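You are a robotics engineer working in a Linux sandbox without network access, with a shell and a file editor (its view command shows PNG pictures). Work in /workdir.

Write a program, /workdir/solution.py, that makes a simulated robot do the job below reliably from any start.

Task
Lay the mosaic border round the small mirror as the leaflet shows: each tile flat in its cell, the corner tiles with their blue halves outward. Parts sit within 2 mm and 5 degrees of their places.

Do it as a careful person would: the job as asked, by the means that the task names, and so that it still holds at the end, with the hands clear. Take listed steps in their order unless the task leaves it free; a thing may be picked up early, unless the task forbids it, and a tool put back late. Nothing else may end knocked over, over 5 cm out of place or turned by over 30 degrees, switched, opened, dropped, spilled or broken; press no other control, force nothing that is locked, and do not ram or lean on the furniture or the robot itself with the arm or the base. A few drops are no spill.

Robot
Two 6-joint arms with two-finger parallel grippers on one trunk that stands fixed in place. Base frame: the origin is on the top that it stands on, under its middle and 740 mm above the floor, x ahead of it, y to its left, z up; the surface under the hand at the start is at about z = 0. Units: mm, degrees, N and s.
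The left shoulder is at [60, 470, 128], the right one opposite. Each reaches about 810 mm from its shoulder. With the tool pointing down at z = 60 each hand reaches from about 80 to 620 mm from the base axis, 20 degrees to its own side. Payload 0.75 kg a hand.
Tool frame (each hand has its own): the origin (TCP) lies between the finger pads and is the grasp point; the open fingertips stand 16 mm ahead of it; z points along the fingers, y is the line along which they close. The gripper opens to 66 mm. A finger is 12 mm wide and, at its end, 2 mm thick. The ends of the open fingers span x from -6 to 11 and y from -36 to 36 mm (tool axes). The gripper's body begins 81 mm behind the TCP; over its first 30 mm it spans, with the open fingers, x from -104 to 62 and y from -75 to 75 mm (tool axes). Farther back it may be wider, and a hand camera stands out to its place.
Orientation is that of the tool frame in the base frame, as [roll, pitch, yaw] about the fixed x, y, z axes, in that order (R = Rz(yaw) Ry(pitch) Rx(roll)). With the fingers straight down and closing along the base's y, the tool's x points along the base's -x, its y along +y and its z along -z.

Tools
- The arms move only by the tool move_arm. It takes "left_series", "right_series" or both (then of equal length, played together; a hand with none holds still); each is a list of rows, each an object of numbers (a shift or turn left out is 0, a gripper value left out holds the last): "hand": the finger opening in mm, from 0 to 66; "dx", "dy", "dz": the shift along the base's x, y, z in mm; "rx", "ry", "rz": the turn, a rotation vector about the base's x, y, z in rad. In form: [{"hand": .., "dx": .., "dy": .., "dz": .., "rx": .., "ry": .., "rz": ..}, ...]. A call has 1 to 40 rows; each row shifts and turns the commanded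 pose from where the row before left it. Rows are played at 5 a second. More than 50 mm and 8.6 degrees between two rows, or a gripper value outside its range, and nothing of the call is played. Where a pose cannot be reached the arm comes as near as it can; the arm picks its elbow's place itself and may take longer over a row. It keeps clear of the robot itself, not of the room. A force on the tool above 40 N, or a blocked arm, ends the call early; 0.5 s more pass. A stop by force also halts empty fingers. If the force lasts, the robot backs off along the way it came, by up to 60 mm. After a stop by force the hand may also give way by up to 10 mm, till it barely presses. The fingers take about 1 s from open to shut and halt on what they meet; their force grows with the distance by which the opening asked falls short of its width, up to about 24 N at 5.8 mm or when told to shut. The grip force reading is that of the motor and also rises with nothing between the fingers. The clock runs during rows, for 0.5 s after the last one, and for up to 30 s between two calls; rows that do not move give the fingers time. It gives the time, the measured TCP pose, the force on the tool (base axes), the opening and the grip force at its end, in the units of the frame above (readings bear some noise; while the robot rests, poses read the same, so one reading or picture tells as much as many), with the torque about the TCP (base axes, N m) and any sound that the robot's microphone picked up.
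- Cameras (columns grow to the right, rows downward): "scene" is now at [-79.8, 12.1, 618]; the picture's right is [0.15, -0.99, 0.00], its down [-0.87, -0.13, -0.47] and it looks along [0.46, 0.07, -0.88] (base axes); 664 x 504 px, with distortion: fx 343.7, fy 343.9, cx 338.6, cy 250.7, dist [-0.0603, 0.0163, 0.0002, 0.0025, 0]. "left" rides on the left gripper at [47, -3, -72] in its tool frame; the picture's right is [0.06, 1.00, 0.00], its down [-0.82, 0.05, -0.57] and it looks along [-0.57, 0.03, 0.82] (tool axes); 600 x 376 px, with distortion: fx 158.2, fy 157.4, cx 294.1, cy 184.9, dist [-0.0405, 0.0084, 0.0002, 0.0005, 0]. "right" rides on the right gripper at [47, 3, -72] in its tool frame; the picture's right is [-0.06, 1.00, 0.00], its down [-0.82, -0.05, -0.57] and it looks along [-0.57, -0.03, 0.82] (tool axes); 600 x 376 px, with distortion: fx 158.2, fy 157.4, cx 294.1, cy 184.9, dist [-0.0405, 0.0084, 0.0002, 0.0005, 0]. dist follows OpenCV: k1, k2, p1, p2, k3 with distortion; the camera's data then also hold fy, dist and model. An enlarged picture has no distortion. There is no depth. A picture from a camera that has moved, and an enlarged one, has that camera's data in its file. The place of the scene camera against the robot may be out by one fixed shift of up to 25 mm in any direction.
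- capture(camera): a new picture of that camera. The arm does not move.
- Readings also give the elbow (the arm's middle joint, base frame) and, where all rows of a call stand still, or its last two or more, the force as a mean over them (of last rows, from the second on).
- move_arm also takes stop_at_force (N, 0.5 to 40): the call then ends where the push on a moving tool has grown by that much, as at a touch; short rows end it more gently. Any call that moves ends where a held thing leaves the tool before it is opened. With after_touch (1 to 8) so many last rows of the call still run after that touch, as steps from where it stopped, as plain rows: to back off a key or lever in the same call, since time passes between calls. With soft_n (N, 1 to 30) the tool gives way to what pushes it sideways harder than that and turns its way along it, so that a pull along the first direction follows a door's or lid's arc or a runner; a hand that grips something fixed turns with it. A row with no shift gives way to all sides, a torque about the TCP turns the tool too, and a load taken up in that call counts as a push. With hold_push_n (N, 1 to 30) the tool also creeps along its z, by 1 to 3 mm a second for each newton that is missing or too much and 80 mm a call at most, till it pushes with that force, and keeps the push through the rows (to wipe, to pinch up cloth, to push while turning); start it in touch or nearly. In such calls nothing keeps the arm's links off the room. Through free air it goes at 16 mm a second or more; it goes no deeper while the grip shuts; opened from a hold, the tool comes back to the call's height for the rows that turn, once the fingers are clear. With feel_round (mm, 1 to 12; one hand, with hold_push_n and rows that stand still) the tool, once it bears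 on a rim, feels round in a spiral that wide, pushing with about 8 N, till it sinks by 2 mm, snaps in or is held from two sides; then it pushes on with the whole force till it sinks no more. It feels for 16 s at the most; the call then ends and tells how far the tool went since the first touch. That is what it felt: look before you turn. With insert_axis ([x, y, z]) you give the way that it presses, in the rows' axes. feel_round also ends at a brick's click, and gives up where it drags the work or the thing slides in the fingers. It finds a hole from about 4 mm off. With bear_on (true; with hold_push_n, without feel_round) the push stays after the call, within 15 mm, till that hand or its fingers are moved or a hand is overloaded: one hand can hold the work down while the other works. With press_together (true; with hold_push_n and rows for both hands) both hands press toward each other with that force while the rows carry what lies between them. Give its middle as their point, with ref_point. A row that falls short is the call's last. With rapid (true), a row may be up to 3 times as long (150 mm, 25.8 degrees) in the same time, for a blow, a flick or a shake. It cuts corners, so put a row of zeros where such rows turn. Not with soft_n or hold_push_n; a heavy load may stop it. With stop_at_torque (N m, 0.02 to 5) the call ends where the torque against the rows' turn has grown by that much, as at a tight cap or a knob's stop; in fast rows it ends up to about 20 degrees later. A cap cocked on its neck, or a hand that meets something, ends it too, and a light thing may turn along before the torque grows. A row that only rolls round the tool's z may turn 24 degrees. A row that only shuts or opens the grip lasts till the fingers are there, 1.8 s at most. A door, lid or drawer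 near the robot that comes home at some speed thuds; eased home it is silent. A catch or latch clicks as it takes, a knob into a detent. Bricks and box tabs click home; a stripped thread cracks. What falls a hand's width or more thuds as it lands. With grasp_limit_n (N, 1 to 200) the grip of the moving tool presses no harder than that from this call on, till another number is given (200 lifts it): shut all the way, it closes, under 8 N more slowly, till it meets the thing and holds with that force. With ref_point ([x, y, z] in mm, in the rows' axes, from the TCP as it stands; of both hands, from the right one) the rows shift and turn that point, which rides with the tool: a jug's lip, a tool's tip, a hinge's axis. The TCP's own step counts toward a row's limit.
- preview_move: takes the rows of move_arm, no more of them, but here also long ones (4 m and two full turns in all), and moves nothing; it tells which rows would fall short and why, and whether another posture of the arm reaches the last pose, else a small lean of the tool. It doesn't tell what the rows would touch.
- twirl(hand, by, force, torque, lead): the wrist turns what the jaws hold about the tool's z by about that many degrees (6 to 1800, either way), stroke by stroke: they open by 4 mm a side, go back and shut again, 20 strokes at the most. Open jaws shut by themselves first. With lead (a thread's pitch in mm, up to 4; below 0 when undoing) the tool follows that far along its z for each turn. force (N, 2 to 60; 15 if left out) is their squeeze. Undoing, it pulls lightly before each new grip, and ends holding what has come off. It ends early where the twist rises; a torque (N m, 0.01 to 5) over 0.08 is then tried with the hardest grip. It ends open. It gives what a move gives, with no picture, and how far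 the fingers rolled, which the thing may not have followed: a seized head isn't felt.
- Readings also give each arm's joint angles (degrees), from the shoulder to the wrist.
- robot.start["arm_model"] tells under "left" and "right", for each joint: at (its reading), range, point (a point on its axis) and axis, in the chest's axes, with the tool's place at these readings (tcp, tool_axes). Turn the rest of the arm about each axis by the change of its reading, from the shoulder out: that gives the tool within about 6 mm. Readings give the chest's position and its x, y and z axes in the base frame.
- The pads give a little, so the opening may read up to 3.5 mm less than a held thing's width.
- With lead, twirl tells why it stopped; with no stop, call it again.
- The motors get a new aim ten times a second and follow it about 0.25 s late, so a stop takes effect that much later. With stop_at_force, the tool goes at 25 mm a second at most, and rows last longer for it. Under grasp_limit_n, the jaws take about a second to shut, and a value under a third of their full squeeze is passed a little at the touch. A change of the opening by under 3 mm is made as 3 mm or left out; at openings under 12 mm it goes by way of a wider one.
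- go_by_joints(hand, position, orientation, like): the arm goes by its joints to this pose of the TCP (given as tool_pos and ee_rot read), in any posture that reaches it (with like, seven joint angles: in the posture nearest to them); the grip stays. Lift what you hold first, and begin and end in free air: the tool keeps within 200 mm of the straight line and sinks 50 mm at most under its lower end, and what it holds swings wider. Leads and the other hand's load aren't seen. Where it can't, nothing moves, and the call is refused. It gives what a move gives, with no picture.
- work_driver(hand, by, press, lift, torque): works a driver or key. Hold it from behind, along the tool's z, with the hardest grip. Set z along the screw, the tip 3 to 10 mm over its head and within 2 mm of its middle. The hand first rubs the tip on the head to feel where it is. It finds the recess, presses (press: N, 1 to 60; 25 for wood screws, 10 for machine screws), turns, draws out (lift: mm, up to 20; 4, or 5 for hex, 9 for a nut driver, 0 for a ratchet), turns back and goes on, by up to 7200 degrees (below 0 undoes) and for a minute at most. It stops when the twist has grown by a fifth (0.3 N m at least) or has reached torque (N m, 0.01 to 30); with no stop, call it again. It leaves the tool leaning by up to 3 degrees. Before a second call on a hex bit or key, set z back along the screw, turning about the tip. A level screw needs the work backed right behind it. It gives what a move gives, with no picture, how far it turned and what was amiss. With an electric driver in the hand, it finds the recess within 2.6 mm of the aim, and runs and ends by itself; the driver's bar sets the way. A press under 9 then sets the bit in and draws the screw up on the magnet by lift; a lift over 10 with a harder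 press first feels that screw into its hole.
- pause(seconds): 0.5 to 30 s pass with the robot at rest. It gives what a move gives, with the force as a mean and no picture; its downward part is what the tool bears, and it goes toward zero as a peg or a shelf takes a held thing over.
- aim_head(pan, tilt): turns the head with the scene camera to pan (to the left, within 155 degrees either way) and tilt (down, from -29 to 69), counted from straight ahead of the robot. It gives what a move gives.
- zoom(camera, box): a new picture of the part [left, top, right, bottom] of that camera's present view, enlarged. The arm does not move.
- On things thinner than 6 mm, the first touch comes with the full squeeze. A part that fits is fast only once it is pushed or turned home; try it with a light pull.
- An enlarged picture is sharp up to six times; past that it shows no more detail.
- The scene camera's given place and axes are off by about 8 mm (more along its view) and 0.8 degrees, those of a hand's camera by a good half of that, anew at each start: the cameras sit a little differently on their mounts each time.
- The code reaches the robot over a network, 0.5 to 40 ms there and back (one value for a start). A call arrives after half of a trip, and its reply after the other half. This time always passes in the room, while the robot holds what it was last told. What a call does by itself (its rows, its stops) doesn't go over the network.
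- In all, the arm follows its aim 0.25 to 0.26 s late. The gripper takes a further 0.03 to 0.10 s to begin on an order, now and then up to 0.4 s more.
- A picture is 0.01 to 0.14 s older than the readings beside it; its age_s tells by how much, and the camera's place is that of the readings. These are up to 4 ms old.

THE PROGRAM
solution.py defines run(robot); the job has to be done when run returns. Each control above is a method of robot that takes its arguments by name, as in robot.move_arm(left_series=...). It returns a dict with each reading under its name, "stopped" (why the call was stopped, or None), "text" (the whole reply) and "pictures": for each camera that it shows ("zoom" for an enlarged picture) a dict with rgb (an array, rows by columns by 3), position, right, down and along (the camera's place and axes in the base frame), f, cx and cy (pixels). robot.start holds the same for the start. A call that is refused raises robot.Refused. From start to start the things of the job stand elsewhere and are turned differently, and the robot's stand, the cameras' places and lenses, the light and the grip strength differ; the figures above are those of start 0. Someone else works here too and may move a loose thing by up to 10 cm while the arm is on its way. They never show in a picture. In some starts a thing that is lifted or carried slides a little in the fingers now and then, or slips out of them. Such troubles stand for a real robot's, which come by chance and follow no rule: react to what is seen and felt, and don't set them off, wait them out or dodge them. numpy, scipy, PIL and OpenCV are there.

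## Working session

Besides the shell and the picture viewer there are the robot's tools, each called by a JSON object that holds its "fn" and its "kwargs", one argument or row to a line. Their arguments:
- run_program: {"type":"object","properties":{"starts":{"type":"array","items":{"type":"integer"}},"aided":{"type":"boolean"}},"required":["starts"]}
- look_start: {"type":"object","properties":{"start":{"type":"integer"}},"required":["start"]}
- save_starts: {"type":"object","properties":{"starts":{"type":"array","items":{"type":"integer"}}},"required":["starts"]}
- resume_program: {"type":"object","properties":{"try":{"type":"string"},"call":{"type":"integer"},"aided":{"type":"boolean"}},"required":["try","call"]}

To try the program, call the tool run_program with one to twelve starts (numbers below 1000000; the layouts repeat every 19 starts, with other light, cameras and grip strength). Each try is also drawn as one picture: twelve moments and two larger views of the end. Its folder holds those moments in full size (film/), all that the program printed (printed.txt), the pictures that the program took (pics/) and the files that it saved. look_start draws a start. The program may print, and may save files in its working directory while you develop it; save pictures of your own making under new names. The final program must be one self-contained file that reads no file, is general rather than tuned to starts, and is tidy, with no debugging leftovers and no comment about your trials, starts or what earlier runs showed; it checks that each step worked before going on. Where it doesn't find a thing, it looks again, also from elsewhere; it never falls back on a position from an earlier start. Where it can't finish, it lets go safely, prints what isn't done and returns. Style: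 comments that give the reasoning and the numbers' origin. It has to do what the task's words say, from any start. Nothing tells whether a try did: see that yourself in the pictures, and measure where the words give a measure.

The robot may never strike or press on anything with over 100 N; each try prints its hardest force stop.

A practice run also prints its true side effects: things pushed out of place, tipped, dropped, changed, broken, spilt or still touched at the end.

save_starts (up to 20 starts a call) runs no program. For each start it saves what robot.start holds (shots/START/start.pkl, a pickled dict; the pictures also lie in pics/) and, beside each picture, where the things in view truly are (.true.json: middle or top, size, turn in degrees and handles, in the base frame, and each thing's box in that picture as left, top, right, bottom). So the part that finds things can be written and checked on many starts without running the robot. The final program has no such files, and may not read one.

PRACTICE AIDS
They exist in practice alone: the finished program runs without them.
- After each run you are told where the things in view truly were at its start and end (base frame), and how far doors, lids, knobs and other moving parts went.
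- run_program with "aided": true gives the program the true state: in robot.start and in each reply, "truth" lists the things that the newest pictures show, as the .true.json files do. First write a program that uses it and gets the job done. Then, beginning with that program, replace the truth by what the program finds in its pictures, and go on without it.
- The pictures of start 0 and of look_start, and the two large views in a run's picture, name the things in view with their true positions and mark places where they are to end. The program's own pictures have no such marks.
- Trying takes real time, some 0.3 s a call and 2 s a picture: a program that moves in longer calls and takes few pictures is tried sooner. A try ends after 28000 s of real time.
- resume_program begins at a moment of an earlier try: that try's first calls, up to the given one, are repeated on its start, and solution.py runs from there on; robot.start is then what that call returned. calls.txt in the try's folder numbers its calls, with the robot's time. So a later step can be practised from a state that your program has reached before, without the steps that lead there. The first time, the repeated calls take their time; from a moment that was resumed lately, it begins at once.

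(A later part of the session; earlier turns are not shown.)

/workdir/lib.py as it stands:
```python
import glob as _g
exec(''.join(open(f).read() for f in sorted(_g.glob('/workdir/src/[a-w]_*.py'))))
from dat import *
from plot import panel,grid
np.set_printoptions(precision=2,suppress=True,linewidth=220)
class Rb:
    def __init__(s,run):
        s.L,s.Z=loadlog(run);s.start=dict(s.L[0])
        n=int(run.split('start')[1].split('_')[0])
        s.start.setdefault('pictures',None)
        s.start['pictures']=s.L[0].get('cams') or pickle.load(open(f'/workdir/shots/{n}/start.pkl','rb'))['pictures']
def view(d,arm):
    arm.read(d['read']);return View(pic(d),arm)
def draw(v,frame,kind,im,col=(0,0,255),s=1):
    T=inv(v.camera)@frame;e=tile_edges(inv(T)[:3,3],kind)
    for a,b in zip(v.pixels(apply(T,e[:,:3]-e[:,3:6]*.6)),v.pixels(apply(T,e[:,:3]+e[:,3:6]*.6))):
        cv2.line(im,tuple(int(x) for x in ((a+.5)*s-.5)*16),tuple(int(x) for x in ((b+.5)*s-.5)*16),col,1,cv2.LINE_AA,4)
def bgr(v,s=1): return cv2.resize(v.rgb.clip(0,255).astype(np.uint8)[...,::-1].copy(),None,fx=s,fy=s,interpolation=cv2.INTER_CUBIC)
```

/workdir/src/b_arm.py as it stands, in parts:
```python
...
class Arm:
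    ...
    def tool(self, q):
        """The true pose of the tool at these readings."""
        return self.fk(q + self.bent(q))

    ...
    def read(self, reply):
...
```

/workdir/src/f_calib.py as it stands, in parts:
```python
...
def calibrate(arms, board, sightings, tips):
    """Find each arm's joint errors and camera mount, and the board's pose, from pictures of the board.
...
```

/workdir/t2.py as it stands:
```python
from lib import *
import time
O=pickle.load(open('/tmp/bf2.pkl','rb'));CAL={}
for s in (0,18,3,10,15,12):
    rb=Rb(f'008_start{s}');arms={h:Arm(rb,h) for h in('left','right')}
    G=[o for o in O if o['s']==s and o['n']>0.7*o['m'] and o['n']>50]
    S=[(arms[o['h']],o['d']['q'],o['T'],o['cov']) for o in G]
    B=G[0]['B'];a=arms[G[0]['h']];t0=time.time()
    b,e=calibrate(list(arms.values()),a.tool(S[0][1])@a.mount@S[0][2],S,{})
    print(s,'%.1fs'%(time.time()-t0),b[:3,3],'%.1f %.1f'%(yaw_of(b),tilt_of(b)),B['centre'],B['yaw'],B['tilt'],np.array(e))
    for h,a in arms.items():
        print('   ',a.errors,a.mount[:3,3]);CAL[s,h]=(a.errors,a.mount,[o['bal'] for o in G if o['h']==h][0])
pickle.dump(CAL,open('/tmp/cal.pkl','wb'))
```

View /tmp/a.png

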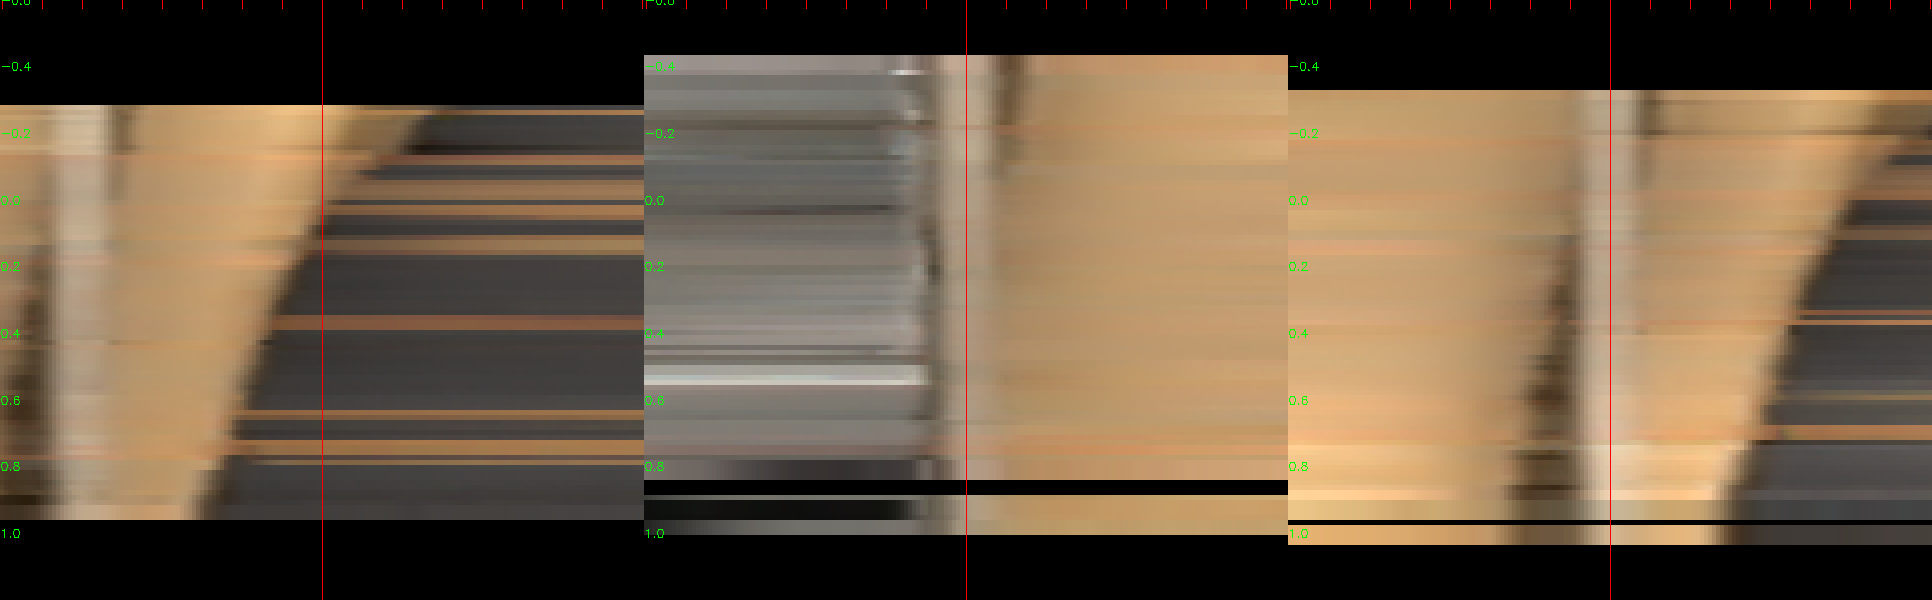

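```bash
cd /workdir; python3 - <<'E'
s=open('/workdir/t2.py').read()
s=s.replace("o['n']>50]","o['n']>50 and np.linalg.norm(pos(o)-o['B']['centre'][:2])<(29 if o['d']['kind']=='board' else 22.5)]")
s=s.replace("    G=[o","    pos=lambda o:(arms[o['h']].tool(o['d']['q'])@arms[o['h']].given_mount@o['T'])[:2,3]\n    G=[o")
s=s.replace("    print(s,'%.1fs'","    while max(e)>3:\n        S.pop(int(np.argmax(e)));b,e=calibrate(list(arms.values()),b,S,{})\n    print(s,'%.1fs'")
open('/workdir/t2.py','w').write(s)
E
python3 t2.py; python3 t3.py
```

```text
0 0.7s [285.68  14.06  24.16] -2.0 0.5 [290.0, 13.0, 17.0] -2.0 0 [1.63 0.78 0.58 0.64 1.01 0.95 0.3  0.93 0.82 0.64 1.21 0.56 0.28 0.53 0.52 0.49 0.3  0.93 0.35]
    [ 1.99  0.62 -0.5  -4.45  0.53 -0.23 -0.02 -0.31] [ 50.42  -5.33 -78.92]
    [ 0.55 -0.08 -0.1  -1.34  0.92  2.2  -0.21  0.06] [ 46.4   10.8  -66.81]
18 0.7s [197.33  25.63  22.64] 10.8 4.3 [197.0, 24.0, 16.0] -170.0 4 [1.18 0.83 0.58 0.77 0.63 0.65 0.34 0.82 0.71 0.67 0.72 0.28 0.57 0.71 0.86 0.52 0.7  1.15 0.58]
    [ 0.55  0.87 -1.2  -3.68  2.   -1.52 -0.79  0.3 ] [ 52.36  -0.52 -79.29]
    [ 1.27  0.77 -0.68 -1.95 -1.65  1.95 -0.62 -0.09] [ 45.18   5.   -75.44]
3 0.8s [340.45  58.44  25.72] -90.1 0.8 [335.0, 58.0, 17.0] -90.0 0 [1.95 0.61 0.27 0.59 0.62 1.08 0.61 0.58 1.03 1.04 0.73 0.75 0.93 0.27 0.61 0.55 1.17 0.41 0.43 0.57 0.21]
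    [-0.65 -0.98  0.2   1.19 -0.58  0.1   0.48  0.14] [ 42.85  -0.45 -65.53]
    [-1.35 -0.84 -0.15  3.41  0.    0.54  0.1   0.11] [ 45.27   5.22 -71.46]
10 3.3s [223.63 -12.31  22.83] 8.6 0.2 [216.0, -14.0, 17.0] -172.0 0 [0.79 0.86 0.58 0.28 0.63 0.45 0.81 0.58 0.5  0.84 0.6  0.33 1.26 0.72 0.42 0.39 0.2  0.47 0.52 0.37 0.42 0.51 0.49]
    [ 1.05  0.19  0.05 -3.77 -2.04 -4.02 -0.13  0.12] [ 56.6   -3.1  -76.06]
    [ 0.09  0.25 -0.12  0.69 -2.87  1.14  0.06  0.2 ] [ 42.12   1.78 -71.52]
15 2.4s [292.61  16.7   25.51] -20.8 0.2 [292.0, 19.0, 17.0] -20.0 0 [1.49 0.38 0.33 0.49 0.64 0.16 0.43 0.57 0.8  0.55 0.53 0.82 0.44 0.32 0.4  0.43 0.31 0.36]
    [-0.2  -0.28  0.37  1.86 -1.37 -5.07  0.32  0.08] [ 49.69  -1.81 -73.08]
    [-0.96 -0.44  0.36  0.58  1.48  0.5  -0.14 -0.15] [ 42.61  -2.55 -61.58]
12 0.7s [273.68  62.01  23.94] 0.5 0.3 [275.0, 62.0, 17.0] -180.0 0 [1.5  0.62 0.39 0.59 0.92 0.32 0.43 0.9  0.86 0.54 1.19 1.32 0.4  0.63 0.66 0.38 0.41 1.13 0.49 0.62]
    [-1.58  0.05 -0.05  3.3   1.74 -1.58  0.16 -0.  ] [ 44.11 -12.57 -73.27]
    [ 1.1  -0.8   0.52 -1.79 -0.96 -0.99  0.1   0.26] [ 53.73  -0.3  -72.69]
0 left 53 corner corner t29/29 b0.94 sure 1.00 [-1.43 -0.64  1.18] 0.08s ['29:38', '26:28', '23:28', '30:28', '1:24', '60:21', '27:20'] 
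0 left 55 corner corner t31/29 b0.85 sure 1.00 [-1.37 -0.3   0.48] 0.08s ['31:34', '31:34', '15:26', '20:26', '25:25', '28:25', '1:19'] 
0 right 123 corner corner t1/0 b0.97 sure 1.00 [-3.1   0.97 -3.23] 0.07s ['1:42', '2:40', '24:29', '13:26', '31:22', '35:20'] BAD
0 right 125 corner corner t1/0 b0.93 sure 1.00 [-3.01  1.08 -3.21] 0.09s ['1:40', '1:38', '1:38', '20:23', '33:22', '21:22', '31:17'] BAD
0 right 132 teal teal t24/26 b0.89 sure 1.00 [-3.6   1.37 -2.09] 0.08s ['24:30', '24:29', '30:29', '25:28', '0:26', '39:24', '40:24'] 
0 right 134 teal teal t25/26 b0.89 sure 1.00 [-3.43  1.35 -2.69] 0.08s ['25:30', '25:29', '25:29', '25:29', '47:23', '1:23', '30:23'] BAD
0 right 139 teal teal t1/0 b0.99 sure 1.00 [-2.77  0.75 -3.17] 0.08s ['1:35', '2:34', '2:34', '2:34', '1:33', '1:33', '59:23'] BAD
18 left 55 corner corner t31/32 b0.94 sure 1.00 [-0.3   4.86 -3.08] 0.08s ['31:41', '34:40', '0:24', '28:22', '9:22', '48:18', '28:17'] BAD
18 left 57 corner corner t33/32 b0.91 sure 1.00 [-0.05  4.94 -3.52] 0.09s ['33:40', '33:40', '1:21', '28:20', '41:18', '49:16', '37:16'] BAD
18 left 72 none white mosaic tile
3 left 57 yellow yellow t1/0 b0.98 sure 1.00 [ 4.71  0.28 -2.68] 0.07s ['1:35', '2:33', '15:30', '18:30', '16:26', '40:24', '36:23'] BAD
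3 left 65 yellow yellow t32/33 b0.86 sure 1.00 [ 6.15 -0.39 -0.66] 0.08s ['32:29', '38:28', '38:28', '29:26', '36:25', '1:21', '31:21'] 
3 left 67 yellow yellow t30/33 b0.88 sure 1.00 [5.33 0.05 0.7 ] 0.08s ['30:29', '30:29', '30:29', '33:26', '33:24', '1:23', '37:23'] 
3 right 132 teal teal t22/23 b0.98 sure 1.00 [ 4.03  0.17 -0.14] 0.07s ['22:32', '19:31', '46:28', '0:27', '13:25', '36:25', '43:25'] 
3 right 134 teal teal t25/23 b0.91 sure 1.00 [4.25 0.72 0.26] 0.08s ['25:30', '25:30', '19:29', '25:29', '25:28', '25:28', '0:28'] 
3 right 137 yellow yellow t36/37 b0.97 sure 1.00 [ 5.72  0.2  -1.12] 0.08s ['36:33', '36:33', '18:28', '25:27', '26:26', '1:25', '43:24'] 
3 right 139 yellow yellow t36/37 b0.96 sure 0.83 [ 5.84  0.07 -0.88] 0.08s ['36:31', '36:31', '30:25', '1:22', '35:20', '44:19', '62:5'] 
10 left 53 corner corner t42/41 b0.93 sure 1.00 [ 6.65  2.74 -5.67] 0.09s ['42:38', '46:29', '27:27', '28:26', '1:23', '40:22', '26:21'] BAD
10 left 55 corner corner t42/41 b0.88 sure 1.00 [ 6.74  2.92 -4.86] 0.09s ['42:36', '42:36', '22:26', '1:21', '25:20', '74:19', '35:7'] BAD
10 left 58 corner corner t1/0 b0.95 sure 1.00 [ 7.03  2.58 -4.6 ] 0.08s ['1:41', '1:39', '1:39', '1:39', '1:39', '20:27', '41:21'] BAD
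10 left 60 corner corner t1/0 b0.91 sure 1.00 [ 7.13  2.29 -3.85] 0.09s ['1:39', '1:37', '1:37', '1:37', '18:26', '20:26', '37:18'] BAD
10 left 63 teal teal t1/0 b0.98 sure 1.00 [ 7.48  2.67 -3.89] 0.08s ['1:35', '1:33', '1:33', '1:33', '1:33', '17:28', '48:24'] BAD
10 left 65 teal teal t1/0 b0.93 sure 1.00 [ 7.3   2.22 -3.91] 0.08s ['1:33', '1:32', '1:32', '18:28', '19:28', '18:28', '37:21'] BAD
10 left 68 yellow yellow t0/0 b0.98 sure 1.00 [ 7.09  2.85 -4.19] 0.08s ['0:35', '1:33', '1:33', '18:28', '21:28', '15:27', '38:22'] BAD
10 left 70 yellow yellow t1/0 b0.93 sure 1.00 [ 7.24  2.64 -3.76] 0.08s ['1:33', '1:32', '16:28', '18:27', '18:27', '28:21', '34:21'] BAD
10 left 73 yellow yellow t1/0 b0.95 sure 1.00 [ 7.45  2.15 -3.28] 0.08s ['1:34', '1:33', '1:33', '1:33', '1:33', '2:32', '11:19'] BAD
10 left 75 blue blue t0/0 b0.96 sure 1.00 [ 7.46  2.18 -3.09] 0.08s ['0:35', '0:33', '0:33', '0:33', '0:33', '20:30', '21:17'] BAD
10 left 77 blue blue t1/0 b0.89 sure 1.00 [ 7.24  2.05 -3.01] 0.08s ['1:32', '3:30', '19:29', '19:29', '17:29', '20:25', '17:23'] BAD
10 left 80 white white t1/0 b0.98 sure 1.00 [ 7.27  2.74 -3.92] 0.07s ['1:35', '1:33', '25:25', '23:25', '65:22', '61:10'] BAD
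10 left 82 yellow yellow t1/0 b0.97 sure 1.00 [ 7.77  2.89 -3.44] 0.08s ['1:35', '1:33', '1:33', '19:29', '20:29', '37:23', '38:23'] BAD
10 left 84 yellow yellow t0/0 b0.92 sure 1.00 [ 7.52  2.75 -3.45] 0.08s ['0:33', '1:31', '1:31', '20:28', '18:22', '18:22', '18:22'] BAD
10 left 87 blue blue t1/0 b0.86 sure 1.00 [ 7.89  2.82 -3.52] 0.08s ['1:31', '2:30', '2:30', '2:29', '24:27', '8:24', '36:22'] BAD
10 left 89 teal teal t26/23 b0.98 sure 1.00 [ 7.31  1.07 -1.92] 0.08s ['26:33', '26:33', '26:32', '26:32', '49:27', '0:27', '42:25'] 
10 left 91 teal teal t25/23 b0.98 sure 1.00 [ 7.2   0.89 -2.28] 0.08s ['25:32', '25:32', '25:32', '1:25', '51:24', '42:24', '7:24'] 
10 right 144 corner corner t0/0 b0.97 sure 1.00 [ 8.96  2.92 -2.6 ] 0.09s ['0:41', '1:40', '1:40', '1:40', '25:30', '22:29', '28:22'] BAD
10 right 146 corner corner t0/0 b0.95 sure 1.00 [ 8.82  2.89 -2.83] 0.09s ['0:41', '1:39', '0:39', '0:39', '0:39', '27:28', '53:7'] BAD
10 right 149 corner corner t1/0 b0.97 sure 1.00 [ 8.65  2.28 -2.91] 0.09s ['1:41', '1:40', '1:40', '1:40', '25:30', '47:21', '40:20'] BAD
10 right 160 teal teal t1/0 b0.97 sure 1.00 [ 9.24  2.32 -2.76] 0.08s ['1:35', '3:33', '1:33', '1:33', '13:28', '31:21', '59:7'] BAD
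15 left 55 corner corner t22/24 b0.94 sure 1.00 [ 3.6  -1.65 -1.13] 0.09s ['22:42', '22:42', '24:32', '34:26', '0:23', '57:19', '41:19'] 
15 left 57 corner corner t23/24 b0.90 sure 1.00 [ 3.78 -1.54 -1.11] 0.09s ['23:39', '23:39', '24:25', '35:20', '1:20', '34:20', '65:16'] 
15 left 62 yellow yellow t32/31 b0.98 sure 1.00 [ 1.85 -2.35  1.86] 0.08s ['32:34', '35:30', '33:28', '2:24', '27:24', '17:23', '22:23'] 
15 left 64 yellow yellow t32/31 b0.97 sure 1.00 [ 2.07 -2.37  1.93] 0.09s ['32:33', '32:33', '2:22', '30:21', '37:20', '47:15', '26:8'] 
15 left 69 blue blue t22/21 b0.96 sure 1.00 [ 3.03 -1.33  0.73] 0.08s ['22:32', '23:32', '22:32', '25:32', '23:32', '0:28', '42:25'] 
15 left 71 blue blue t23/21 b0.91 sure 1.00 [ 2.44 -1.77  1.53] 0.08s ['23:29', '25:29', '27:27', '27:27', '28:27', '1:25', '46:22'] 
15 right 144 teal teal t22/23 b0.97 sure 1.00 [-3.55 -2.58  0.2 ] 0.08s ['22:33', '22:33', '22:33', '0:26', '42:25', '33:25', '45:23'] 
15 right 146 teal teal t22/23 b0.97 sure 1.00 [-3.77 -2.51  0.  ] 0.08s ['22:33', '22:33', '22:33', '1:24', '37:23', '40:23', '48:20'] 
12 right 118 corner corner t1/0 b0.97 sure 1.00 [ 0.24 -0.06 -3.67] 0.09s ['1:41', '1:39', '1:39', '1:39', '1:39', '4:20', '53:20'] BAD
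12 right 122 teal teal t1/0 b0.97 sure 1.00 [ 0.32  0.83 -3.42] 0.08s ['1:35', '1:33', '1:33', '1:33', '17:30', '14:25', '30:21'] BAD
12 right 124 teal teal t3/0 b0.97 sure 1.00 [ 0.78  0.85 -3.05] 0.08s ['3:33', '1:33', '2:32', '2:31', '17:28', '17:28', '31:21'] BAD
12 right 127 yellow yellow t1/0 b0.97 sure 1.00 [ 0.18 -0.87 -3.11] 0.08s ['1:35', '1:33', '1:33', '2:33', '18:29', '18:29', '40:23'] BAD
12 right 129 blue blue t36/34 b0.94 sure 1.00 [ 0.48  0.5  -0.16] 0.08s ['36:32', '36:32', '33:31', '0:26', '6:25', '17:23', '15:18'] 
12 right 131 blue blue t35/34 b0.87 sure 1.00 [ 0.24  1.16 -0.92] 0.08s ['35:30', '37:28', '36:27', '0:22', '27:20', '29:20', '18:20'] 
12 right 134 teal teal t1/0 b0.94 sure 1.00 [ 1.01 -1.29 -4.65] 0.07s ['1:34', '2:32', '24:26', '23:25', '21:25', '61:24'] BAD
12 right 136 yellow yellow t1/0 b0.95 sure 1.00 [ 0.72 -1.5  -3.91] 0.08s ['1:34', '1:32', '2:32', '2:32', '25:26', '19:24', '12:20'] BAD
```

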